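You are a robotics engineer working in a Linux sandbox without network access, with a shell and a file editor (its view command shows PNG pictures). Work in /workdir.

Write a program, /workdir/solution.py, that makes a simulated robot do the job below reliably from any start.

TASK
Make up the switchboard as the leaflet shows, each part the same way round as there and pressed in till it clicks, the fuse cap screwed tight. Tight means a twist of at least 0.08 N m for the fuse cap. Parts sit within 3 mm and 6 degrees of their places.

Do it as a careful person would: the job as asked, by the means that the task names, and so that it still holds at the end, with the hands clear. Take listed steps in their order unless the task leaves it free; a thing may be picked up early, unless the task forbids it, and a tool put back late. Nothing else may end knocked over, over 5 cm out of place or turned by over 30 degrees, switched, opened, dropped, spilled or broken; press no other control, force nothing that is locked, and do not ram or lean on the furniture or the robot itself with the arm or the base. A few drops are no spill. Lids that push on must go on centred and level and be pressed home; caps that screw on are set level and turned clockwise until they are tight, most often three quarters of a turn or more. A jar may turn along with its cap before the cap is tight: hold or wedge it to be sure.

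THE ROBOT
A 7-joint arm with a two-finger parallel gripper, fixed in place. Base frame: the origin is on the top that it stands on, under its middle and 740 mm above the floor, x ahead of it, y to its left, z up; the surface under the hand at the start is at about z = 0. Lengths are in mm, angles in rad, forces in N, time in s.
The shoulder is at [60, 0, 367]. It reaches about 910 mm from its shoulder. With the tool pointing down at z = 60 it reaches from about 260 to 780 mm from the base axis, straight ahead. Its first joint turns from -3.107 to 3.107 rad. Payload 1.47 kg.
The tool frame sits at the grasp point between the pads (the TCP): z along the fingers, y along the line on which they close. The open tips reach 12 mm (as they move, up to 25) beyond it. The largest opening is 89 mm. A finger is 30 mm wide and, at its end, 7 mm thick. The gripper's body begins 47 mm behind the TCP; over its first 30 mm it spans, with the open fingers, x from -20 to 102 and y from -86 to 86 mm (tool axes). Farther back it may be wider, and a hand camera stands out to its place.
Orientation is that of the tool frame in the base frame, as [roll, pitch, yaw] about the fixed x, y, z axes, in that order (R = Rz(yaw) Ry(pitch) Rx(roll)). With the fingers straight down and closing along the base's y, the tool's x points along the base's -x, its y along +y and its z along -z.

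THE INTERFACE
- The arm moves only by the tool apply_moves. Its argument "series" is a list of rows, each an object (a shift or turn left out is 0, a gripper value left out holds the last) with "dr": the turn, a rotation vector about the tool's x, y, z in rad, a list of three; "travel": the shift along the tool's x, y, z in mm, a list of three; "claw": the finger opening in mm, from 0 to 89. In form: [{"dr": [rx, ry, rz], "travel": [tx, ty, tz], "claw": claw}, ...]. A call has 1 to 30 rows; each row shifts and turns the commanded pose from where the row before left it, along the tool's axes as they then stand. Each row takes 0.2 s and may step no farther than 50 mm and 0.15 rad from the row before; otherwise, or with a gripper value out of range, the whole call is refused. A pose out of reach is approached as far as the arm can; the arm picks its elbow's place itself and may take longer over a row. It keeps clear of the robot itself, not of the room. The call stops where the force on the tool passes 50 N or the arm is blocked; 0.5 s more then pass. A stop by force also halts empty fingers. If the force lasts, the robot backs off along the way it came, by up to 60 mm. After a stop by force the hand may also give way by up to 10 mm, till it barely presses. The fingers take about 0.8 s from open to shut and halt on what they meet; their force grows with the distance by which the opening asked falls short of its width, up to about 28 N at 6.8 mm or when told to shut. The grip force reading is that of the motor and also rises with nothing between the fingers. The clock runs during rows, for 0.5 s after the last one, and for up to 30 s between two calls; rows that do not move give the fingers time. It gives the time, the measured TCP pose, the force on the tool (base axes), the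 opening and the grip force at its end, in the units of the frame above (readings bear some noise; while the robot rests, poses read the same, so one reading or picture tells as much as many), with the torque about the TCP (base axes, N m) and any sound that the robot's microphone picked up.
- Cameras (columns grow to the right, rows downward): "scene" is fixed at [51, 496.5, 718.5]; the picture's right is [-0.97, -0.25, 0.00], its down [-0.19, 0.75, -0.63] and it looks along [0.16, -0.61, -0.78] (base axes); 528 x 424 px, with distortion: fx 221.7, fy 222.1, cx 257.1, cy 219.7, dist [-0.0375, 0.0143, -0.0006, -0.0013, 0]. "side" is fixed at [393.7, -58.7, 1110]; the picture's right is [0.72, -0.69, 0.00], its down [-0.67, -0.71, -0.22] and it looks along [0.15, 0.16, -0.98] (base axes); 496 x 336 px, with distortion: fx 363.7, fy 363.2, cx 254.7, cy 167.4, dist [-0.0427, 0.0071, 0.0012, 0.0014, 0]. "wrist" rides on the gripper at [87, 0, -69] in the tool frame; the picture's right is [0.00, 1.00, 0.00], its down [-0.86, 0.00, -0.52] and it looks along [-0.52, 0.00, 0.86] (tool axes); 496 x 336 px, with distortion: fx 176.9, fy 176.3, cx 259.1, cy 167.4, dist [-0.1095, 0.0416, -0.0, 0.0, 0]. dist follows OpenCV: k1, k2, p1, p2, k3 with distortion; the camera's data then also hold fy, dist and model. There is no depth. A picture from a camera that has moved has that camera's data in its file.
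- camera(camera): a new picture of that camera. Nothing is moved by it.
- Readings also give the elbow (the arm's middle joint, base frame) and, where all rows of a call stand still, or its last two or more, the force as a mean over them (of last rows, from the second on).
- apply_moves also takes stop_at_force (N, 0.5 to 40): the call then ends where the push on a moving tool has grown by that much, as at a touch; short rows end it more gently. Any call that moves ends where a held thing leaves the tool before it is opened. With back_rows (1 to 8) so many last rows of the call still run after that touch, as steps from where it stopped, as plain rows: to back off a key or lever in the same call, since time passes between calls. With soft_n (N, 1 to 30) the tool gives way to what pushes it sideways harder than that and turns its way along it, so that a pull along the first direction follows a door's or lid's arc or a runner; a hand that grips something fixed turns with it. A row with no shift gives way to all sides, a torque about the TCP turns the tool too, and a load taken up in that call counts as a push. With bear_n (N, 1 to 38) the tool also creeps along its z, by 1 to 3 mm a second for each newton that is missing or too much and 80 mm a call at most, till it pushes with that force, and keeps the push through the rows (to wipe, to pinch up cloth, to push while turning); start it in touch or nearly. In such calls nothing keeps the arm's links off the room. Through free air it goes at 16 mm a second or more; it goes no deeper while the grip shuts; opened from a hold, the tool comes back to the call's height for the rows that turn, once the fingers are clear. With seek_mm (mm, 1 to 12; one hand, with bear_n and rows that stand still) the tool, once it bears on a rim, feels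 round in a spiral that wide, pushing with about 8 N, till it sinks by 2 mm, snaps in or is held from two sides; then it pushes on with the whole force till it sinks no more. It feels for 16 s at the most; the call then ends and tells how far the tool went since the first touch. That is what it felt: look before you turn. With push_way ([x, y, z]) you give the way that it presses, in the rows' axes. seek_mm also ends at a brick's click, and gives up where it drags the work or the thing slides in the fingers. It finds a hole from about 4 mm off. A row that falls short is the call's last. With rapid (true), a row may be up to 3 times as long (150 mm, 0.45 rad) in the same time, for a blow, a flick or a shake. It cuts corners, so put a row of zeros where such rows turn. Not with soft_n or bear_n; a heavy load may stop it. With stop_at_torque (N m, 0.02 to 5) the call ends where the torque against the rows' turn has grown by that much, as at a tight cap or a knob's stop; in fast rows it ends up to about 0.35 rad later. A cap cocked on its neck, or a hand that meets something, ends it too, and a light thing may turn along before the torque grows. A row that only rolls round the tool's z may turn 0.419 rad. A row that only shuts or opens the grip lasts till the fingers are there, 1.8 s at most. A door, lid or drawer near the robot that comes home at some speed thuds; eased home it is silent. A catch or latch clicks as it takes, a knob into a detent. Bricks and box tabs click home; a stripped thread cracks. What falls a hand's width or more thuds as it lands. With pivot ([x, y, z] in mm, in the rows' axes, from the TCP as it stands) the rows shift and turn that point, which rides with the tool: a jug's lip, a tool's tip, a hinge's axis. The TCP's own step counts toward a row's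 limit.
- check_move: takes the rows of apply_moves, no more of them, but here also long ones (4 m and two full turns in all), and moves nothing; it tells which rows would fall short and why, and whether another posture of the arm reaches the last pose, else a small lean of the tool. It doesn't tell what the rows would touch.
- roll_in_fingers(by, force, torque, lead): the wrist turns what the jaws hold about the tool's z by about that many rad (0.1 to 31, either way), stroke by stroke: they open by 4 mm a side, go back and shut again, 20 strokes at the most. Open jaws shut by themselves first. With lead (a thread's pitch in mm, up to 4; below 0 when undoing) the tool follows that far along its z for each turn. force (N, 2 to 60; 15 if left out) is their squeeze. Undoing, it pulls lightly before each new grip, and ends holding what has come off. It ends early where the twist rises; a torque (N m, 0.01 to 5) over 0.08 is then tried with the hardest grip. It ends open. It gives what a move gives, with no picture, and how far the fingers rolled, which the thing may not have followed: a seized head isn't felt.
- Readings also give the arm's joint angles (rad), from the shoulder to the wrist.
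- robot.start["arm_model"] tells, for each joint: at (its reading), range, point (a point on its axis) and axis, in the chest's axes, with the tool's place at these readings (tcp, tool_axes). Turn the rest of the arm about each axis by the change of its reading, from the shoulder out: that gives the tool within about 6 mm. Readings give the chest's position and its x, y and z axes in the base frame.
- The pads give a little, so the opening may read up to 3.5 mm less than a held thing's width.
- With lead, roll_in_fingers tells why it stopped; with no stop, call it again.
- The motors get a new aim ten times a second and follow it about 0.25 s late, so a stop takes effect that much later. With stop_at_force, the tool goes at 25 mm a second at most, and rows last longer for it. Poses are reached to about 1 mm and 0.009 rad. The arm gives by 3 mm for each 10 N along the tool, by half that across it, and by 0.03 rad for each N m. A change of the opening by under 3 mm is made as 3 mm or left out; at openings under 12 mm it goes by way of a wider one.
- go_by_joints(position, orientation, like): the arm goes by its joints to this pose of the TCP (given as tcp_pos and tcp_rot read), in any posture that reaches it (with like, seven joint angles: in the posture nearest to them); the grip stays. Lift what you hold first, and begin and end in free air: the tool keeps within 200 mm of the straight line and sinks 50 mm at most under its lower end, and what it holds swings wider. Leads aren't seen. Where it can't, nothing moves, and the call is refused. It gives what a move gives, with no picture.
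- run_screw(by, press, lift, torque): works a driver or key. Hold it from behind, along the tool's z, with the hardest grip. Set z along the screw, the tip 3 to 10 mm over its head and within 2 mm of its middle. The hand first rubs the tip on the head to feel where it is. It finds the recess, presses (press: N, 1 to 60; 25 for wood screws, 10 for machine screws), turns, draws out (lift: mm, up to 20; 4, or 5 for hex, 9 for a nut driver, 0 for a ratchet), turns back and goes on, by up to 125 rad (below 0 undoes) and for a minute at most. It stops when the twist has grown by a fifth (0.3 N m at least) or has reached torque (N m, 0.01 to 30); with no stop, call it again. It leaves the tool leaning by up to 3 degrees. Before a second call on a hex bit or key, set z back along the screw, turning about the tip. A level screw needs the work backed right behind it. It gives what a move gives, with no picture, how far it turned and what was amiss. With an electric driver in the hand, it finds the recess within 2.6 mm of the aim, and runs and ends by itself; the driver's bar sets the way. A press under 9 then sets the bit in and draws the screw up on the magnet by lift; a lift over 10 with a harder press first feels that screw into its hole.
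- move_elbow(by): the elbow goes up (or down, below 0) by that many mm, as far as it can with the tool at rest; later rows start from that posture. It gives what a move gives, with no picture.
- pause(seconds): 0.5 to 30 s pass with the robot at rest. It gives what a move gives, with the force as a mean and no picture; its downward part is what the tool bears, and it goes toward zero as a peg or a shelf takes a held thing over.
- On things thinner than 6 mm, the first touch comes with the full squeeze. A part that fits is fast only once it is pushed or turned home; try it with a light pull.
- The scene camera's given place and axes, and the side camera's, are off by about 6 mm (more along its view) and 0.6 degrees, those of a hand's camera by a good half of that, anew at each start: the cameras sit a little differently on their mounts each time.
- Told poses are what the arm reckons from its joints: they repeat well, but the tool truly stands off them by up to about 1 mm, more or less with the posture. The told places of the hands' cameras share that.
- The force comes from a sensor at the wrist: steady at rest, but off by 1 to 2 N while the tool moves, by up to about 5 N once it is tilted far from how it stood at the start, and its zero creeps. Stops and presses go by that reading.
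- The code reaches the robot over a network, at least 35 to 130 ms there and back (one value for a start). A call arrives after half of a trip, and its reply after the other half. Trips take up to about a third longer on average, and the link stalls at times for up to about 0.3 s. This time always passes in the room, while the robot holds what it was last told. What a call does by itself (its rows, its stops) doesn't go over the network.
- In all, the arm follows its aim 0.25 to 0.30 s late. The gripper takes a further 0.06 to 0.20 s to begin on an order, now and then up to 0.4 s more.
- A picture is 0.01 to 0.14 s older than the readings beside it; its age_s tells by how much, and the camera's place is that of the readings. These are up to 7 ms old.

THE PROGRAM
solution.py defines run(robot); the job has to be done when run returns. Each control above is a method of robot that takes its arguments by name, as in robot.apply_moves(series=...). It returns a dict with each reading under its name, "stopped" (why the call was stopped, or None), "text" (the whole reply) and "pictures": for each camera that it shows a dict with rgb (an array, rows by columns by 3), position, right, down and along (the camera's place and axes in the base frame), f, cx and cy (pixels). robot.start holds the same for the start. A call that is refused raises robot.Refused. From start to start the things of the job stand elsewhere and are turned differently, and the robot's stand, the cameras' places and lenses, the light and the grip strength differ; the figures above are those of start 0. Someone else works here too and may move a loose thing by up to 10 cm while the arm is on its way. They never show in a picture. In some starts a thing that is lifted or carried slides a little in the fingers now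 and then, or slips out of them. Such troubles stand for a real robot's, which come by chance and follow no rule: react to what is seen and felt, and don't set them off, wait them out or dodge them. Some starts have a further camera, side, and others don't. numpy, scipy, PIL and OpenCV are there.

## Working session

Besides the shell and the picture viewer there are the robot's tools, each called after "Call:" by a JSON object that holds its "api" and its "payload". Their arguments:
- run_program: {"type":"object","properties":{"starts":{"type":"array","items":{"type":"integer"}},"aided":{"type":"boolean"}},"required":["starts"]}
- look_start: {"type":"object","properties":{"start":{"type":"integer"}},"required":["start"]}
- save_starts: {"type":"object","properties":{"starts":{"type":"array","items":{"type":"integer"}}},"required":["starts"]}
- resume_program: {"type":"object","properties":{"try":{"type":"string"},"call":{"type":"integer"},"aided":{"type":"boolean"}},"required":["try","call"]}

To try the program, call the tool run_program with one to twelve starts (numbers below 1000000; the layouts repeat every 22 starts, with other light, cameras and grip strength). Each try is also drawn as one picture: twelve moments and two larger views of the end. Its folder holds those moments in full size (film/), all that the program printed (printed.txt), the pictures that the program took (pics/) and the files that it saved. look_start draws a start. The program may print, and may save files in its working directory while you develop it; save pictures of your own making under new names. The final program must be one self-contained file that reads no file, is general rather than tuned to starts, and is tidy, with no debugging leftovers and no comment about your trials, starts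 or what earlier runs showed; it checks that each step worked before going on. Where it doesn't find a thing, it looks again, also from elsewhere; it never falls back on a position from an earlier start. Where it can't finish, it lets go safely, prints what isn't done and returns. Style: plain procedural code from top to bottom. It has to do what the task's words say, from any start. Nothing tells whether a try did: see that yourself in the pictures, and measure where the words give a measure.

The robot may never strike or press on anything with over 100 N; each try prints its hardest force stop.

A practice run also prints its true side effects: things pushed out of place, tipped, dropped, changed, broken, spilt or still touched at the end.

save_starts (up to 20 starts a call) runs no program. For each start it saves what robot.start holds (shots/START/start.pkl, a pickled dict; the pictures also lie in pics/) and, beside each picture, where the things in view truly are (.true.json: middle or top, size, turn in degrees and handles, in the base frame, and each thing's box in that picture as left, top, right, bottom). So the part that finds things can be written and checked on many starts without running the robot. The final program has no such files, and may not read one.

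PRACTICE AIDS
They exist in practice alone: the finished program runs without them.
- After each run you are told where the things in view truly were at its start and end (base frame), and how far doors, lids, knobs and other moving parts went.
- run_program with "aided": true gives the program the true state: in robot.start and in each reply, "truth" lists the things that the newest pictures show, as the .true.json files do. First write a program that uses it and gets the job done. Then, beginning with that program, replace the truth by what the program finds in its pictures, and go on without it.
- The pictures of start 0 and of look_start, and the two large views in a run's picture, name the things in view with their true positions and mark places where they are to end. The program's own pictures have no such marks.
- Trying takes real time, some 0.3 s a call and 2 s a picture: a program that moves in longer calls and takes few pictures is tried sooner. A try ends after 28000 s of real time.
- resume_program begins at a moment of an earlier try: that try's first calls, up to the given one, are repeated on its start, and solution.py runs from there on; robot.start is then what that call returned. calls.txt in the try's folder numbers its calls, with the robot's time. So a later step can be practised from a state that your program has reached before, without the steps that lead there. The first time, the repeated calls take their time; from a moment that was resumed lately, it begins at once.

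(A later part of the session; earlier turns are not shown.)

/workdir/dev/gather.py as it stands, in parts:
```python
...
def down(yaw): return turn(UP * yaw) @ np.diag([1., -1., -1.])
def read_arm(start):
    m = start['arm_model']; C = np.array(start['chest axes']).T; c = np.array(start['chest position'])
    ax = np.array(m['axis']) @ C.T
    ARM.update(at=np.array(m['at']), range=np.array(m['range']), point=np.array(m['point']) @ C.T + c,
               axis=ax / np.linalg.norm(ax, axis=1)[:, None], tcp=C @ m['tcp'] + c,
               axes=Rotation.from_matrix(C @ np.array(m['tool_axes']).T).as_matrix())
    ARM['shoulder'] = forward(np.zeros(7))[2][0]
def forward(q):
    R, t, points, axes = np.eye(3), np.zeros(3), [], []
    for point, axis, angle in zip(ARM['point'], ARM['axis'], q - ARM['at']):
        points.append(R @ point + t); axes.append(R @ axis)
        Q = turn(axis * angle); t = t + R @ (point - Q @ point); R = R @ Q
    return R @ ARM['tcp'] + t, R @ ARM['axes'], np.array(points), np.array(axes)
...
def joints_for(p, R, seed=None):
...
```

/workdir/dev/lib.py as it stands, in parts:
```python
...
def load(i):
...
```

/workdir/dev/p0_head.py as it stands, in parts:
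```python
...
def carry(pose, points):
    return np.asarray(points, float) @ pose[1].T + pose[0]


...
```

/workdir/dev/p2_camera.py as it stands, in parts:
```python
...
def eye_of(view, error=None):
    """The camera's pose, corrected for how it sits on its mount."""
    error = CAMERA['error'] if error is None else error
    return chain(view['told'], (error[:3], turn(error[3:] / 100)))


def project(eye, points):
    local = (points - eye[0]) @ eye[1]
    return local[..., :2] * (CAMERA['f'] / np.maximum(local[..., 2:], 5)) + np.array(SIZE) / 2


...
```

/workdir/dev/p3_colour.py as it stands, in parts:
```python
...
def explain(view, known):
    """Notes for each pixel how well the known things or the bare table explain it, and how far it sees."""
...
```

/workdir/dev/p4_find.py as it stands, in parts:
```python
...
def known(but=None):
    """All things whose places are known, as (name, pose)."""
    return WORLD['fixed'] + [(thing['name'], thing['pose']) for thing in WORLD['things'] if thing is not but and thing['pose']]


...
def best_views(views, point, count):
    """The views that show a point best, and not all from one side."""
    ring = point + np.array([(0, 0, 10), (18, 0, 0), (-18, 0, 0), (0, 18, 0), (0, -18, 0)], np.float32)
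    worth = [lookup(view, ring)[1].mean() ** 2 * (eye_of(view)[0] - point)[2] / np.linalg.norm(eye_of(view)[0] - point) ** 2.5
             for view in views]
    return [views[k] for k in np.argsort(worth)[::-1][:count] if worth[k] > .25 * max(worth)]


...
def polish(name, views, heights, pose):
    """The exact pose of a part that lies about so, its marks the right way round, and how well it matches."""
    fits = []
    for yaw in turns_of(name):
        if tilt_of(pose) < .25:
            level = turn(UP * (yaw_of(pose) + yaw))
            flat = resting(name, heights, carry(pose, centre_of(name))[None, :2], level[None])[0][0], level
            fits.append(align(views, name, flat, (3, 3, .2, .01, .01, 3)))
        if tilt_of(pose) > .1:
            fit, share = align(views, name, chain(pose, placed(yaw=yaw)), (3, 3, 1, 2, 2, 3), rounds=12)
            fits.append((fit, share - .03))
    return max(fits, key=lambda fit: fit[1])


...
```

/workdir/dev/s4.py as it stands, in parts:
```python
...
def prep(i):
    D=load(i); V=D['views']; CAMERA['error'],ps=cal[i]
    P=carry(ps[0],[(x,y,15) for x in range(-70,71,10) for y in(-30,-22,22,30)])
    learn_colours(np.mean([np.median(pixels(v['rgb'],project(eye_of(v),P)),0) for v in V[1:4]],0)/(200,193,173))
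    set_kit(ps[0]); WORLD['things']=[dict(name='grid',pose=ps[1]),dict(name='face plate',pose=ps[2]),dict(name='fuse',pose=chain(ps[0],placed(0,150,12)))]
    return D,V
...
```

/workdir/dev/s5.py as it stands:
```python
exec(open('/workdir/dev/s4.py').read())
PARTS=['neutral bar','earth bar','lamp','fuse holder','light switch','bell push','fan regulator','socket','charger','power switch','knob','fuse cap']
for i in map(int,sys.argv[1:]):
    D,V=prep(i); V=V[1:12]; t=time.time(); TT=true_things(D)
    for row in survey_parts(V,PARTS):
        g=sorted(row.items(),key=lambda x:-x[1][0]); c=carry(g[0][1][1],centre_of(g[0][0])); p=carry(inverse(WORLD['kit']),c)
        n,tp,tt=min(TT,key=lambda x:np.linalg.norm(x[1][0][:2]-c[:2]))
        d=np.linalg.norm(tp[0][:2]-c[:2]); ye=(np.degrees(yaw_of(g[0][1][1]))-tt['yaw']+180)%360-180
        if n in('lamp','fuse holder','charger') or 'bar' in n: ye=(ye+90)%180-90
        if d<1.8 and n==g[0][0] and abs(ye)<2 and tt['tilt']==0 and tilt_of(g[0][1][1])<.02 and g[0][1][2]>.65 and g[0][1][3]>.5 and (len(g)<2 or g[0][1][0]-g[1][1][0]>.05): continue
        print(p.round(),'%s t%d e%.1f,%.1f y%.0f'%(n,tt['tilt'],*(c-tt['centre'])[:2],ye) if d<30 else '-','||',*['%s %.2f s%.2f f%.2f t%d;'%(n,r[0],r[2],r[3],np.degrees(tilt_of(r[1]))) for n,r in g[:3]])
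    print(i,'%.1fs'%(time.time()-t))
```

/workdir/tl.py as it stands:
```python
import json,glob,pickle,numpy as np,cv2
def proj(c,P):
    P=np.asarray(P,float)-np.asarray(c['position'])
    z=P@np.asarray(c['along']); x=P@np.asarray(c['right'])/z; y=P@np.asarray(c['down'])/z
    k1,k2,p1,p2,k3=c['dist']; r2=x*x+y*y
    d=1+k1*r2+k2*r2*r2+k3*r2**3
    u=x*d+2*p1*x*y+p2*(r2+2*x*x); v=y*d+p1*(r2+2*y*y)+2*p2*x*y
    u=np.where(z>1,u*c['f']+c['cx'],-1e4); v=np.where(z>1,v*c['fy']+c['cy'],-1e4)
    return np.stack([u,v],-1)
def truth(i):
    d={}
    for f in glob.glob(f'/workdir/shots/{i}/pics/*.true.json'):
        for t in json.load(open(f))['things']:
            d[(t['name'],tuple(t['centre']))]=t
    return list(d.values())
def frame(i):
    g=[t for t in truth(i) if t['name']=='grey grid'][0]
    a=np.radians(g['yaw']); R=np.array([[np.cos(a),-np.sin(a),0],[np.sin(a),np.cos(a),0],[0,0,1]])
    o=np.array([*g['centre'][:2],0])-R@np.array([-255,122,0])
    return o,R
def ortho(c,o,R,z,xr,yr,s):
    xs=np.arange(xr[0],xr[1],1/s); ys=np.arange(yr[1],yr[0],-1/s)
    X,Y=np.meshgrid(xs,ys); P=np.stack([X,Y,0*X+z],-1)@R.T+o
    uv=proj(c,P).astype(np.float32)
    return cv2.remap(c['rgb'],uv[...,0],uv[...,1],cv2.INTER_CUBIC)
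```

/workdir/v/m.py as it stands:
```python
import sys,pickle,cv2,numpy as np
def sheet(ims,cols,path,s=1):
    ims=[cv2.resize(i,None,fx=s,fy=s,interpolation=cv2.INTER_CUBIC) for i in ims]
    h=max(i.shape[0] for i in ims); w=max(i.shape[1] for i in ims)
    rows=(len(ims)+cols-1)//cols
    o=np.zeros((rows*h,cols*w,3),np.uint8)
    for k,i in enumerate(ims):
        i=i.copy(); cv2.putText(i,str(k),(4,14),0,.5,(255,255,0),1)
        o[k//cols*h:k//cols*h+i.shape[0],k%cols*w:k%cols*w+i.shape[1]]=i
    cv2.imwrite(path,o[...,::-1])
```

```bash
cd /workdir; sed -i 's/level\[None\])\[0\]\[0\], level/level[None])[0], level/' dev/p4_find.py
export OMP_NUM_THREADS=1 OPENBLAS_NUM_THREADS=1; python3 dev/s5.py 11 3 0 1 6 8 10 > /tmp/a & python3 dev/s5.py 5 13 9 12 18 20 21 >/tmp/b; wait; cat /tmp/a /tmp/b
```

```text
[433. -44.  11.] power switch t85 e1.4,1.2 y1 || lamp 1.78 s0.83 f2.41 t79; fuse holder 1.76 s0.82 f2.36 t79; power switch 1.74 s0.81 f2.30 t78;
[-165.    5.   28.] light switch t0 e0.2,0.9 y-0 || light switch 1.76 s0.81 f1.81 t0; bell push 1.72 s0.81 f1.64 t0; power switch 1.70 s0.81 f1.58 t0;
[-433.    9.   22.] lamp t83 e-0.1,0.3 y2 || lamp 1.59 s0.78 f1.05 t81; light switch 1.58 s0.76 f1.05 t81; bell push 1.55 s0.76 f1.02 t81;
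[-321.  -73.   19.] - || knob 1.67 s0.75 f1.40 t0;
[ 315. -127.    9.] - || fuse cap 1.36 s0.48 f1.25 t0;
[ 67. 179.  21.] earth bar t0 e0.2,0.6 y-1 || earth bar 1.45 s0.83 f0.40 t0;
[-220.  231.    9.] - || knob 1.04 s0.42 f0.43 t174;
[-424.    9.   16.] lamp t83 e-0.1,-8.1 y48 || knob 1.11 s0.52 f0.33 t66;
11 12.3s
[401.  -7.  17.] power switch t49 e-0.1,-3.5 y1 || power switch 1.60 s0.76 f1.14 t51;
[-165.    5.   28.] light switch t0 e-0.2,-0.1 y-0 || light switch 1.78 s0.83 f1.80 t0; bell push 1.73 s0.83 f1.64 t0; power switch 1.72 s0.83 f1.59 t0;
[-320.  -73.   19.] - || knob 1.71 s0.79 f1.38 t0;
[ 350. -127.    9.] - || fuse cap 1.54 s0.61 f1.46 t175;
[-51. 129.  21.] neutral bar t0 e0.1,-0.1 y0 || neutral bar 1.48 s0.84 f0.47 t0;
3 10.5s
[ 243. -165.   17.] socket t0 e-0.1,-2.0 y0 || socket 1.81 s0.86 f1.65 t0; fan regulator 1.47 s0.57 f1.48 t0;
[-59. 123.  28.] light switch t0 e0.6,-0.9 y-0 || light switch 1.77 s0.82 f1.99 t0; bell push 1.73 s0.82 f1.84 t0; power switch 1.72 s0.82 f1.79 t0;
[366.   9.  28.] power switch t0 e0.3,-2.2 y0 || power switch 1.68 s0.82 f1.20 t0;
[-320.  -73.   19.] - || knob 1.66 s0.71 f1.62 t0;
[ 377. -132.    9.] - || fuse cap 1.73 s0.78 f1.49 t177;
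0 8.1s
[ 158. -131.   23.] charger t18 e-0.4,0.4 y-0 || charger 1.70 s0.75 f1.86 t17;
[-409.   68.   15.] light switch t0 e0.3,0.4 y-1 || light switch 1.79 s0.84 f1.62 t0; bell push 1.76 s0.84 f1.50 t0; power switch 1.75 s0.84 f1.49 t0;
[-165.    5.   28.] light switch t0 e-0.4,0.2 y0 || light switch 1.82 s0.87 f1.73 t0; bell push 1.79 s0.87 f1.64 t0; power switch 1.79 s0.87 f1.62 t0;
[-319.  -73.   19.] - || knob 1.75 s0.80 f1.68 t175;
[ 268. -164.    9.] - || fuse cap 1.67 s0.83 f1.11 t178;
[-86. 175.  21.] neutral bar t0 e-0.4,0.8 y0 || neutral bar 1.38 s0.84 f0.12 t0;
1 10.5s
[ 152. -141.   22.] charger t21 e1.0,0.6 y-0 || charger 1.74 s0.79 f1.77 t20;
[-165.    5.   28.] light switch t0 e0.0,0.3 y0 || light switch 1.82 s0.87 f1.83 t0; bell push 1.78 s0.87 f1.69 t0; power switch 1.78 s0.87 f1.67 t0;
[218.   5.  28.] light switch t0 e1.1,0.6 y0 || light switch 1.83 s0.88 f1.76 t0; bell push 1.80 s0.88 f1.64 t0; power switch 1.78 s0.88 f1.58 t0;
[-324.    5.   28.] light switch t0 e0.5,0.7 y0 || light switch 1.84 s0.89 f1.79 t0; bell push 1.80 s0.89 f1.64 t0; power switch 1.79 s0.89 f1.60 t0;
[-319.  -73.   18.] - || knob 1.75 s0.80 f1.75 t175;
[ 344. -136.    8.] - || fuse cap 1.78 s0.87 f1.39 t179;
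6 10.3s
[ 307. -140.   22.] socket t21 e0.6,0.7 y-0 || socket 1.72 s0.82 f1.45 t20; fan regulator 1.53 s0.58 f1.55 t20; charger 1.12 s0.26 f1.38 t7;
[-320.  -72.   19.] - || knob 1.72 s0.77 f1.50 t178;
[-155.   20.   28.] light switch t0 e-0.0,0.3 y-0 || light switch 1.84 s0.89 f1.62 t0; power switch 1.81 s0.89 f1.53 t0; bell push 1.80 s0.89 f1.51 t0;
[-53. 174.  21.] neutral bar t0 e-0.2,0.9 y0 || neutral bar 1.46 s0.87 f0.30 t0;
[ 221. -133.    9.] - || fuse cap 1.69 s0.86 f1.11 t0;
8 11.8s
[ -19. -134.   23.] fan regulator t24 e0.5,0.6 y-0 || fan regulator 1.73 s0.78 f1.74 t23; socket 1.53 s0.62 f1.60 t23; charger 1.26 s0.34 f1.64 t10;
[406. -85.  25.] socket t19 e-0.2,0.2 y0 || socket 1.77 s0.82 f1.76 t18; fan regulator 1.46 s0.57 f1.57 t18; charger 1.42 s0.52 f1.58 t15;
[-165.    5.   28.] light switch t0 e-0.7,0.3 y-0 || light switch 1.77 s0.82 f1.79 t0; power switch 1.73 s0.82 f1.65 t0; bell push 1.71 s0.82 f1.58 t0;
[-320.  -73.   19.] - || knob 1.53 s0.63 f1.32 t0;
[156.  18.  30.] fuse holder t0 e2.7,15.6 y-58 || knob 1.12 s0.36 f0.88 t77;
[ 358. -159.    9.] - || fuse cap 1.83 s0.88 f1.50 t0;
[126. -44.  57.] - || fuse cap 1.25 s0.48 f1.29 t61; fuse holder 0.75 s0.12 f0.44 t91;
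10 14.5s
[ -51. -137.   22.] fan regulator t20 e0.4,0.9 y0 || fan regulator 1.71 s0.76 f1.73 t19; socket 1.41 s0.64 f1.31 t19; charger 0.85 s0.03 f1.39 t0;
[-165.    5.   28.] light switch t0 e-1.4,-0.4 y-0 || light switch 1.75 s0.80 f1.68 t0; bell push 1.72 s0.80 f1.57 t0; power switch 1.71 s0.80 f1.54 t0;
[-409.   26.   19.] light switch t30 e-1.9,-1.2 y-179 || light switch 1.25 s0.39 f1.20 t16; knob 1.17 s0.36 f1.42 t32; lamp 1.17 s0.37 f1.12 t18;
[-319.  -73.   19.] - || knob 1.74 s0.79 f1.79 t176;
[ 409. -124.    9.] - || fuse cap 1.26 s0.53 f0.77 t177;
[ 93. 179.  20.] neutral bar t0 e-0.7,-0.8 y1 || neutral bar 1.46 s0.85 f0.38 t0;
[ 71. 130.  20.] earth bar t0 e-0.8,-0.7 y-0 || earth bar 1.40 s0.81 f0.30 t0;
5 11.2s
[-171.  -73.   28.] socket t0 e-0.8,1.8 y-0 || socket 1.73 s0.78 f1.78 t0; fan regulator 1.50 s0.59 f1.65 t0;
[-438.   31.    9.] light switch t85 e-0.8,1.1 y-160 || light switch 1.61 s0.66 f1.95 t82; power switch 1.60 s0.66 f1.90 t82; bell push 1.60 s0.66 f1.89 t82;
[-219.    5.   28.] power switch t0 e-1.2,2.1 y-0 || power switch 1.57 s0.68 f1.33 t0;
[218.   6.  28.] light switch t0 e-0.2,0.3 y-0 || light switch 1.84 s0.89 f1.62 t0; bell push 1.80 s0.89 f1.50 t0; power switch 1.77 s0.89 f1.45 t0;
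[-273.    4.   27.] lamp t0 e-2.0,1.4 y0 || lamp 1.72 s0.80 f1.41 t0; bell push 1.27 s0.59 f1.04 t0;
[-229.  -72.   19.] - || knob 1.73 s0.78 f1.71 t0;
[ 332. -104.   20.] - || fuse cap 1.77 s0.82 f1.60 t178;
[-82. 179.  21.] neutral bar t0 e0.4,0.2 y0 || neutral bar 1.48 s0.83 f0.49 t0;
[   3. -100.   34.] fan regulator t0 e22.6,-2.2 y-42 || knob 1.20 s0.52 f0.59 t95;
[ 331. -105.   21.] - || fuse cap 1.26 s0.47 f0.98 t95;
13 11.9s
[ 313. -136.   20.] socket t22 e-0.2,-1.1 y0 || socket 1.71 s0.76 f1.69 t20; charger 1.08 s0.16 f1.60 t0;
[407.   0.  20.] power switch t23 e0.8,1.4 y-1 || power switch 1.52 s0.73 f0.97 t23;
[-164.   -9.   28.] light switch t0 e-0.3,-0.4 y-0 || light switch 1.78 s0.83 f1.73 t0; bell push 1.76 s0.83 f1.65 t0; power switch 1.75 s0.83 f1.63 t0;
[-320.  -73.   19.] - || knob 1.51 s0.63 f1.29 t0;
[ 366. -111.   21.] - || fuse cap 1.79 s0.84 f1.72 t0;
9 8.7s
[-166.  -53.   19.] - || knob 1.64 s0.69 f1.72 t174;
[210.  -4.  21.] earth bar t0 e-0.6,0.4 y0 || earth bar 1.42 s0.81 f0.36 t0;
[-43. 154.  21.] neutral bar t0 e-0.1,-0.0 y0 || neutral bar 1.41 s0.79 f0.40 t0;
[ 229. -129.    9.] - || fuse cap 1.54 s0.76 f0.93 t179;
12 11.5s
[ 183. -131.   24.] charger t19 e0.9,-0.7 y1 || charger 1.68 s0.73 f1.86 t17;
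[218.   5.  28.] light switch t0 e0.8,0.8 y0 || light switch 1.84 s0.89 f1.86 t0; bell push 1.79 s0.89 f1.68 t0; power switch 1.77 s0.89 f1.63 t0;
[-320.  -73.   19.] - || knob 1.71 s0.76 f1.70 t175;
[-86. 166.  28.] light switch t0 e0.3,0.4 y0 || light switch 1.85 s0.90 f1.71 t0; bell push 1.82 s0.90 f1.60 t0; power switch 1.81 s0.90 f1.57 t0;
[ 336. -165.    8.] - || fuse cap 1.77 s0.88 f1.33 t178;
[ 21. 100.  21.] neutral bar t0 e-5.7,8.1 y-0 || neutral bar 1.25 s0.63 f0.41 t0;
[ 258. -151.   16.] socket t0 e14.7,12.3 y-3 || knob 0.94 s0.38 f0.22 t81;
18 11.5s
[ 304. -139.   21.] socket t21 e-0.4,-0.2 y-0 || socket 1.72 s0.79 f1.70 t19; fan regulator 1.51 s0.60 f1.62 t20; charger 1.09 s0.14 f1.75 t0;
[-156.  -14.   28.] light switch t0 e-1.3,-0.7 y1 || light switch 1.77 s0.82 f1.74 t0; bell push 1.73 s0.82 f1.59 t0; power switch 1.71 s0.82 f1.54 t0;
[-320.  -72.   19.] - || knob 1.60 s0.65 f1.51 t0;
[-350.   23.   28.] light switch t0 e-0.2,-0.9 y0 || light switch 1.82 s0.87 f1.69 t0; bell push 1.79 s0.87 f1.60 t0; power switch 1.77 s0.87 f1.55 t0;
[-76. 110.  21.] neutral bar t0 e-0.8,-0.6 y0 || neutral bar 1.47 s0.88 f0.30 t0;
[-167.  -13.   26.] light switch t0 e-7.9,8.3 y101 || knob 1.29 s0.34 f1.63 t160;
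[232. -77.  21.] - || fuse cap 1.75 s0.80 f1.52 t176;
[ 282. -128.   18.] socket t21 e-7.9,22.8 y-107 || knob 1.13 s0.32 f1.04 t74;
20 10.8s
[-165.    5.   28.] light switch t0 e-0.1,0.2 y-0 || light switch 1.81 s0.86 f1.89 t0; power switch 1.77 s0.86 f1.72 t0; bell push 1.77 s0.86 f1.73 t0;
[-324.    5.   28.] light switch t0 e-0.2,0.5 y0 || light switch 1.83 s0.88 f1.95 t0; bell push 1.79 s0.88 f1.79 t0; power switch 1.78 s0.88 f1.75 t0;
[-320.  -73.   19.] - || knob 1.73 s0.78 f1.73 t0;
[-56. 131.  21.] neutral bar t0 e-0.1,0.4 y-0 || neutral bar 1.45 s0.86 f0.31 t0;
[ 304. -169.    9.] - || fuse cap 1.74 s0.86 f1.29 t179;
[-339.  159.   35.] - || fuse cap 1.01 s0.37 f0.46 t143;
[-324.    5.   28.] light switch t0 e-0.4,0.0 y0 || lamp 1.64 s0.71 f1.41 t0;
21 13.4s
```

```bash
cd /workdir; cat > dev/s7.py <<'E'
exec(open('/workdir/dev/s4.py').read())
ims=[]
for i,x,y,z in ((5,-408,27,18),(5,409,-124,9),(11,315,-127,9),(3,350,-127,9),(0,377,-132,9),(10,358,-159,9),(11,-433,9,20),(3,401,-7,17),(13,-438,31,9),(11,433,-44,11)):
    D,V=prep(i); V=V[1:]
    for v in V: explain(v,known())
    P=carry(WORLD['kit'],[x,y,z]); vs=best_views(V,P,5)
    for v in (vs+vs+vs+vs+vs)[:5]:
        c=project(eye_of(v),P); im=cv2.getRectSubPix(v['rgb'],(56,56),tuple(c)); ims.append(cv2.resize((255*(im.clip(0,255)/255)**.55).astype(np.uint8),None,fx=3,fy=3,interpolation=cv2.INTER_CUBIC))
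sheet(ims,10,'v/a.png',1)
E
python3 dev/s7.py
```

```text
(no output)
```

View /workdir/v/a.png

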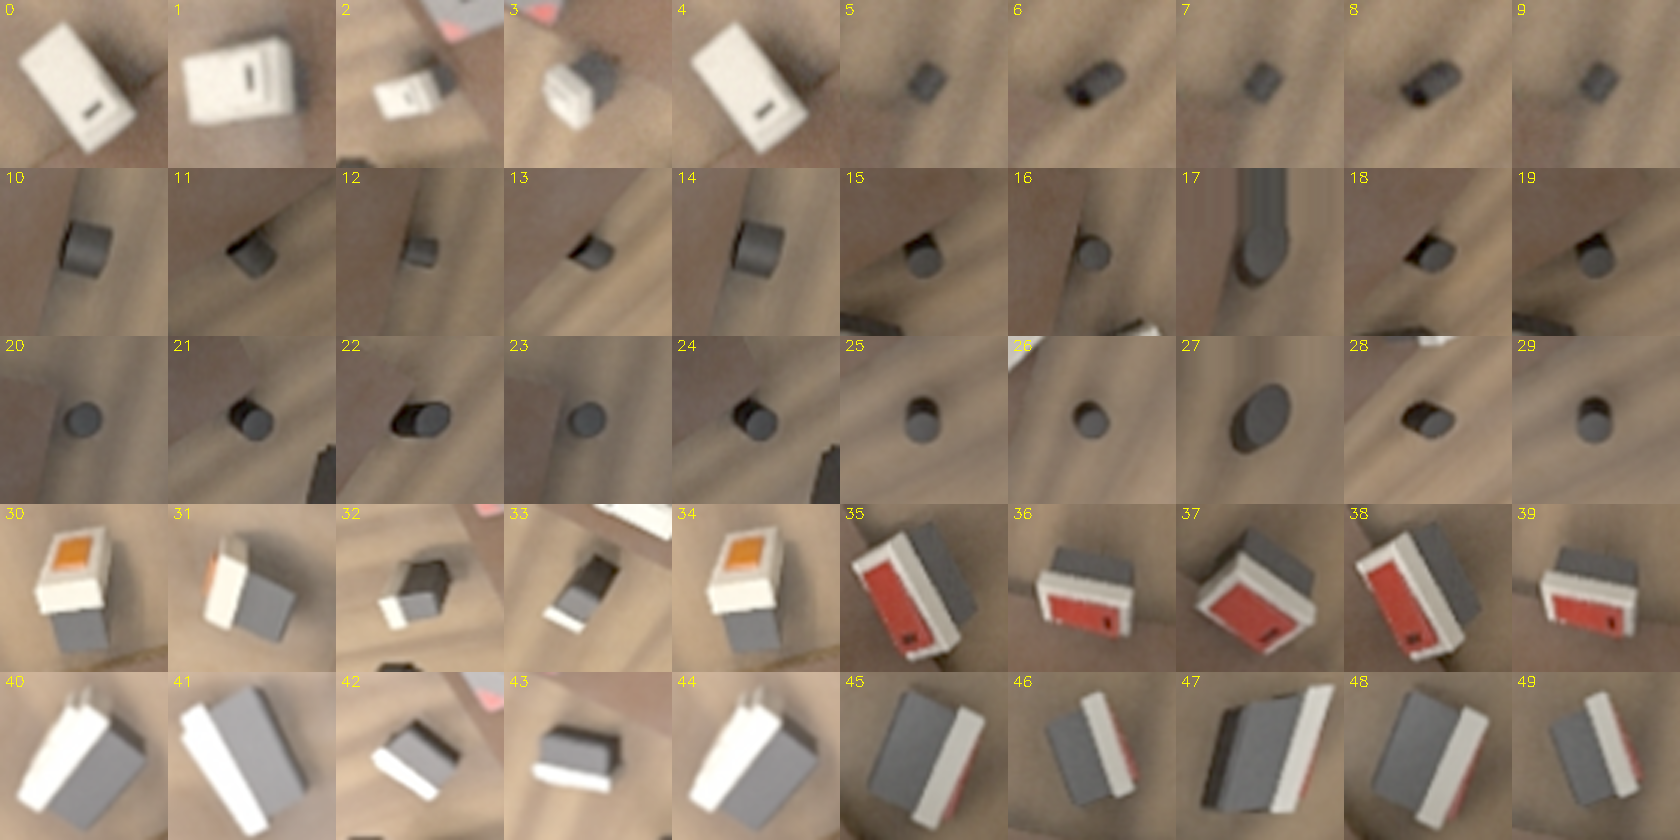

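```bash
cd /workdir; ls runs/014_start14/film | head -20; python3 - <<'E'
import pickle,sys
sys.path.insert(0,'dev')
import gather as g, numpy as np
S=pickle.load(open('shots/14/start.pkl','rb')); g.read_arm(S)
print(S['arm_model']['range']); print(g.forward(np.zeros(7))[2].round(), g.forward(np.zeros(7))[0])
for r in (200,240,280,400,600,700,740,760,770,780,790):
    q=g.joints_for(np.array([r,0,60.]),g.down(0)); print(r,None if q is None else q.round(2))
print([k for k in S]); print(S['text'][:600])
E
python3 - <<'E'
import cv2,glob,sys
sys.path.insert(0,'/workdir/v')
from m import sheet
f=sorted(glob.glob('/workdir/runs/014_start14/film/*.png')); print(len(f),cv2.imread(f[0]).shape)
sheet([cv2.imread(x)[...,::-1] for x in f[2:8]],3,'/workdir/v/a.png',1)
E
```

```text
00_0s.png
01_37s.png
02_77s.png
03_101s.png
04_130s.png
05_163s.png
06_215s.png
07_268s.png
08_332s.png
09_416s.png
10_543s.png
11_641s.png
[[-3.05433, 3.05433], [-2.02458, 2.05949], [-3.05433, 3.05433], [-0.05236, 3.15905], [-3.05433, 3.05433], [-1.65806, 3.10669], [-3.05433, 3.05433]]
[[  60.   -0.  367.]
 [  60.   -0.  367.]
 [  60.   -0.  660.]
 [ 113.   -0.  660.]
 [  35.   -0. 1003.]
 [  35.   -0. 1003.]
 [ -41.   -0. 1100.]] [-4.09084157e+01 -1.28690046e-01  1.24934920e+03]
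200 None
240 None
280 None
400 [0.   0.29 0.   2.7  0.   0.16 0.  ]
600 [ 0.    0.67  0.    1.94 -0.    0.53  0.  ]
700 [ 0.    0.94  0.    1.42 -0.    0.78  0.  ]
740 [ 0.    1.1   0.    1.13 -0.    0.92  0.  ]
760 [ 0.    1.2   0.    0.93 -0.    1.01  0.  ]
770 [ 0.    1.28  0.    0.79 -0.    1.07  0.  ]
780 [ 0.    1.39  0.    0.57 -0.    1.18  0.  ]
790 None
['stopped', 'text', 'time', 'tcp_pos', 'tcp_rot', 'force', 'torque', 'opening', 'finger_force', 'joint angles', 'elbow', 'chest position', 'chest axes', 'pictures', 'arm_model']
time: 0.0
tcp_pos: [385.1, 125.0, 268.4]
tcp_rot: [-3.141, 0.0, 3.14]
force: [0.0, 0.0, 0.0]
torque: [0.0, 0.0, 0.0]
opening: 88.8
finger_force: 0.0
joint angles: [1.237, -0.497, -0.827, 2.539, -0.431, 1.0, -2.423]
elbow: [60.9, -115.1, 641.1]
chest position: [0.2, -0.1, 367.1]
chest axes: [[1.0, 0.0, 0.0], [0.0, 1.0, 0.0], [0.0, 0.0, 1.0]]
12 (400, 640, 3)
```

View /workdir/v/a.png

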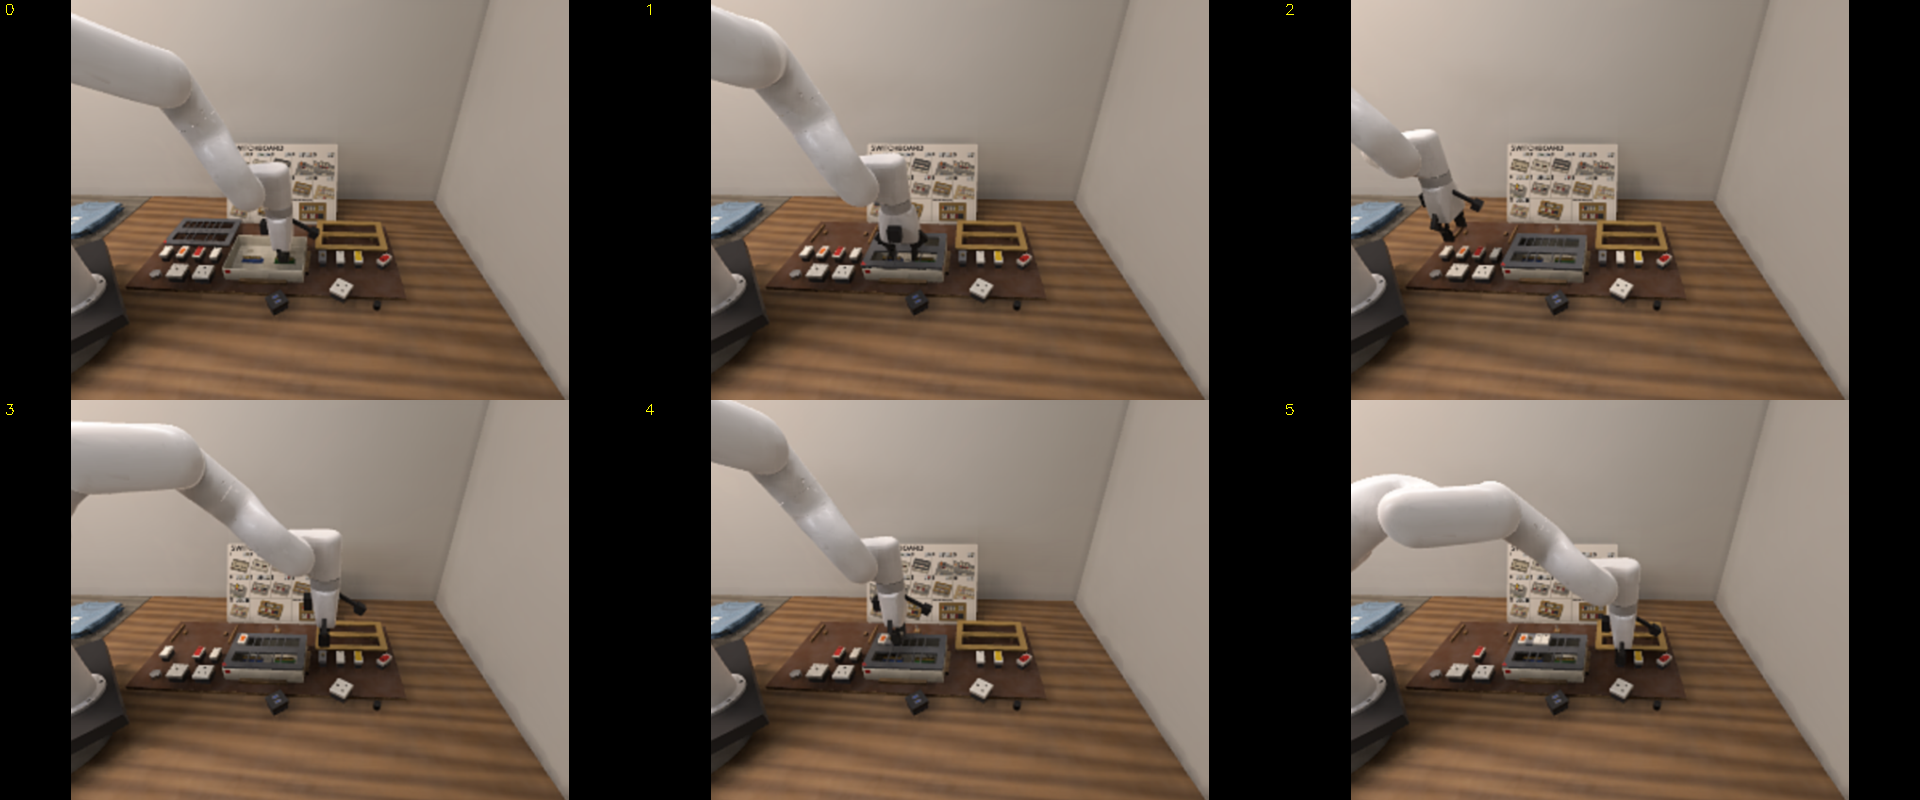

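```bash
cd /workdir; python3 - <<'E'
import pickle,sys
sys.path.insert(0,'dev')
import gather as g, numpy as np
S=pickle.load(open('shots/14/start.pkl','rb')); g.read_arm(S)
for z in (50,160):
  for nm,seed in (('front',[0,.2,0,1.8,0,1.2,0]),('side',[-1,.4,1,2.5,-1.3,1.,0]),('side2',[-1,.4,.6,2.5,-1.3,.6,0]),('side3',[-1.4,.8,1.3,2.5,-1.3,1.,0]),('flip',[0,.2,0,2.5,2.9,.6,0])):
    last=None; s=np.array(seed,float)
    for r in range(460,100,-10):
        q=None
        for q7 in (s[6],-2,0,2):
            q=g.joints_for(np.array([r,0,z]),g.down(1.),np.r_[s[:6],q7])
            if q is not None: break
        if q is None: break
        s=q; last=r,q.round(2),g.forward(q)[2][[3,5]].round().tolist()
    print(z,nm,last)
E
grep -h "jump\|joint" runs/00[5-9]_start14/printed.txt runs/01[0-4]_start14/printed.txt | head -30; grep -n "check_move" -r runs/*/solution.py | head -3; grep -h -A12 -i "check" runs/00[2-5]*/printed.txt | cut -c1-260 | head -40
```

```text
50 front (300, array([ 0.  ,  0.2 ,  0.  ,  3.01, -0.  , -0.07, -1.  ]), [[170.0, -0.0, 644.0], [224.0, -0.0, 297.0]])
50 side (220, array([-1.6 ,  0.39,  1.  ,  3.04, -1.89,  0.34,  0.27]), [[100.0, -139.0, 628.0], [198.0, -73.0, 297.0]])
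50 side2 (200, array([-1.15,  0.24,  0.6 ,  3.03, -2.11,  0.16,  0.56]), [[133.0, -90.0, 641.0], [200.0, -76.0, 297.0]])
50 side3 (350, array([-1.76,  1.53,  1.3 ,  2.72, -1.8 ,  1.42, -0.03]), [[55.0, -298.0, 364.0], [307.0, -63.0, 297.0]])
50 flip (300, array([ 0.  ,  0.2 ,  0.  ,  3.01, -0.  , -0.07, -1.  ]), [[170.0, -0.0, 644.0], [224.0, -0.0, 297.0]])
160 front (310, array([ 0.  , -0.43,  0.  ,  3.01,  0.  ,  0.56, -1.  ]), [[-14.0, -0.0, 655.0], [234.0, -0.0, 407.0]])
160 side (290, array([-0.75, -0.78,  1.  ,  3.01,  0.9 ,  0.85, -1.61]), [[-45.0, 159.0, 596.0], [228.0, 43.0, 407.0]])
160 side2 (300, array([-0.45, -0.54,  0.6 ,  3.02,  0.51,  0.64, -1.34]), [[-28.0, 76.0, 641.0], [228.0, 25.0, 407.0]])
160 side3 (270, array([-0.96, -1.43,  1.3 ,  3.02,  1.29,  1.46, -1.85]), [[-62.0, 265.0, 423.0], [220.0, 57.0, 407.0]])
160 flip (310, array([ 0.  , -0.43,  0.  ,  3.01,  0.  ,  0.56, -1.  ]), [[-14.0, -0.0, 655.0], [234.0, -0.0, 407.0]])
jump 0.0 [ 0.   -0.45 -0.    2.46  0.    1.13  0.  ] [0.0, -0.445, 0.0, 2.461, 0.0, 1.124, 0.002] [ 0.1 -0.  -0.1] 3.6 None
jump 0.0 [-0.33  0.16 -0.    2.29  1.49  0.86 -2.28] [-0.325, 0.161, -0.009, 2.285, 1.485, 0.866, -2.279] [-0.4  0.1 -0.1] 7.2 None
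jump 0.0 [-0.04  0.1  -0.    2.59  1.99  0.74 -2.65] [-0.024, 0.101, -0.016, 2.588, 1.99, 0.749, -2.648] [-0.4  0.  -0.3] 8.8 None
jump 0.0 [-0.26  0.37 -0.    2.21  1.66  0.82 -2.46] [-0.257, 0.367, -0.009, 2.213, 1.667, 0.824, -2.459] [-0.1  0.1  0.2] 11.1 None
jump 0.0 [-0.4   0.68 -0.    1.72  1.4   0.91 -2.22] [-0.41, 0.679, 0.012, 1.717, 1.393, 0.904, -2.22] [-0.7 -0.1  0.1] 13.5 None
jump 0.0 [-0.04  0.4  -0.    2.49  2.16  0.84 -2.89] [-0.033, 0.398, -0.012, 2.487, 2.154, 0.848, -2.883] [ 0.7 -0.2  0. ] 16.2 None
jump 0.0 [-0.25  0.6  -0.    2.12  1.8   0.84 -2.64] [-0.244, 0.602, -0.007, 2.115, 1.799, 0.843, -2.642] [ 0.5 -0.5 -0.5] 17.8 None
jump 0.0 [-0.38  0.87 -0.    1.63  1.49  0.89 -2.35] [-0.391, 0.874, 0.009, 1.62, 1.48, 0.888, -2.342] [ 0.1 -1.5  0.1] 19.4 None
jump 0.0 [ 0.   -0.45 -0.    2.46  0.    1.13  0.  ] [0.0, -0.445, 0.0, 2.461, 0.0, 1.124, 0.002] [ 0.1 -0.  -0.1] 3.6 None
jump 0.0 [-0.08  0.02  0.03  3.13 -1.07  0.    0.24] [-0.105, 0.01, 0.052, 3.129, -1.061, -0.002, 0.225] [-0.3 -0.1  0.2] 5.8 None
jump 0.0 [ 0.13  0.01 -0.    3.14 -0.01 -0.   -0.65] [0.003, 0.014, 0.103, 3.135, -0.054, -0.007, -0.623] [ 0.3 -0.1 -0.5] 8.0 None
jump 0.0 [-0.02  0.07 -0.02  3.02  0.03  0.05 -0.85] [-0.028, 0.073, 0.005, 3.019, 0.08, 0.051, -0.885] [-0.   0.2  0.2] 9.4 None
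jump 0.0 [-0.18  0.12  0.01  2.89 -0.01  0.13 -0.95] [-0.12, 0.124, -0.035, 2.887, 0.065, 0.136, -1.004] [ 0.   0.2 -0.3] 10.7 None
jump 0.0 [-0.5   0.75  0.    1.73 -0.    0.66 -1.29] [-0.51, 0.752, 0.009, 1.728, -0.009, 0.66, -1.281] [ 0.1 -0.5  0.6] 13.2 None
jump 0.0 [-0.53  0.91  0.    1.44 -0.    0.78 -1.31] [-0.532, 0.915, 0.009, 1.442, -0.009, 0.787, -1.306] [ 0.2 -0.2  0.2] 14.6 None
jump 0.0 [-0.54  1.12  0.    1.06 -0.    0.96 -1.33] [-0.55, 1.119, 0.009, 1.056, -0.01, 0.967, -1.326] [-0.5 -0.4  0. ] 16.1 None
jump 0.0 [-0.42  0.04  0.    3.03 -0.    0.07 -1.21] [-0.468, 0.04, 0.037, 3.026, -0.023, 0.073, -1.192] [ 0.3 -0.1  0.3] 20.4 None
jump 0.0 [-0.68  0.75 -0.    1.75  0.    0.64 -0.84] [-0.674, 0.752, -0.01, 1.749, 0.014, 0.642, -0.85] [ 0.2 -0.3  0.1] 22.9 None
jump 0.0 [-0.75  0.42  0.02  2.44 -0.02  0.28 -0.87] [-0.747, 0.415, 0.014, 2.442, -0.017, 0.281, -0.876] [ 0.1 -0.   0.6] 24.7 None
jump 0.0 [-0.75  1.03 -0.    1.25  0.    0.86 -0.9 ] [-0.756, 1.035, 0.012, 1.25, -0.014, 0.859, -0.899] [-0.2  0.2 -0.5] 27.1 None
jump 0.0 [-0.12  0.57 -0.    2.1   0.01  0.47 -0.91] [-0.12, 0.545, -0.031, 2.08, -0.037, 0.459, -0.892] [ 16.7 -21.   19.4] 29.2 None
jump 0.0 [-0.02  0.38 -0.01  2.46  0.01  0.3  -0.82] [-0.045, 0.367, 0.0, 2.45, -0.035, 0.298, -0.799] [ 9.6 -6.9  6.9] 30.6 None
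jump 0.0 [-0.23  0.6   0.    2.04 -0.01  0.5  -1.01] [-0.241, 0.606, 0.012, 2.026, -0.01, 0.517, -1.009] [ 0.3  0.2 -0.3] 32.2 None
jump 0.0 [-0.35  0.26  0.    2.56 -0.    0.32 -1.13] [-0.354, 0.26, 0.009, 2.559, -0.003, 0.325, -1.129] [-0.7 -0.  -0.3] 33.9 None
jump 0.0 [-0.44  0.46  0.    2.22 -0.    0.47 -1.22] [-0.431, 0.459, -0.003, 2.21, 0.003, 0.476, -1.222] [0.4 0.1 0. ] 35.3 None
jump 0.0 [ 0.46  0.13 -0.    2.84  0.    0.17 -0.33] [0.443, 0.127, 0.01, 2.841, -0.014, 0.173, -0.319] [-0.5  0.2 -0.2] 37.6 None
jump 0.0 [ 0.21  0.21 -0.    2.71  0.    0.23 -0.58] [0.23, 0.208, -0.024, 2.705, 0.028, 0.232, -0.606] [ 0.2 -0.4 -0.1] 39.0 None
jump 0.0 [-0.35  1.02  0.    1.22 -0.    0.91 -1.13] [-0.34, 1.019, -0.012, 1.211, 0.014, 0.913, -1.143] [-0.1 -0.5 -0.2] 41.7 None
jump 0.0 [ 0.   -0.45 -0.    2.46  0.    1.13  0.  ] [0.0, -0.445, 0.0, 2.461, 0.0, 1.124, 0.002] [ 0.1 -0.  -0.1] 3.6 None
jump 0.0 [ 0.   -0.45 -0.    2.46  0.    1.13  0.  ] [0.0, -0.445, 0.0, 2.461, 0.0, 1.124, 0.002] [ 0.1 -0.  -0.1] 3.6 None
```

```bash
cd /workdir; python3 - <<'E'
import cv2,glob,sys,pickle,numpy as np
sys.path[:0]=['/workdir/v','/workdir']
from m import sheet
from tl import proj
from scipy.spatial.transform import Rotation
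ims=[]
for i in (0,3,6,9,14,17):
    S=pickle.load(open(f'shots/{i}/start.pkl','rb')); c=S['pictures']['scene']; R=Rotation.from_euler('xyz',S['tcp_rot']).as_matrix(); t=np.array(S['tcp_pos'])
    s=2; X,Z=np.meshgrid(np.arange(-130,130,1/s),np.arange(-330,50,1/s))
    uv=proj(c,np.stack([X,0*X,Z],-1)@R.T+t).astype(np.float32); im=cv2.remap(c['rgb'],uv[...,0],uv[...,1],cv2.INTER_CUBIC)
    for x in range(-100,130,50):
        for z in range(-300,50,50): cv2.circle(im,((x+130)*s,(z+330)*s),2,(0,255,255),-1)
    ims.append(im)
sheet(ims,3,'v/a.png',1)
E
```

```text
(no output)
```

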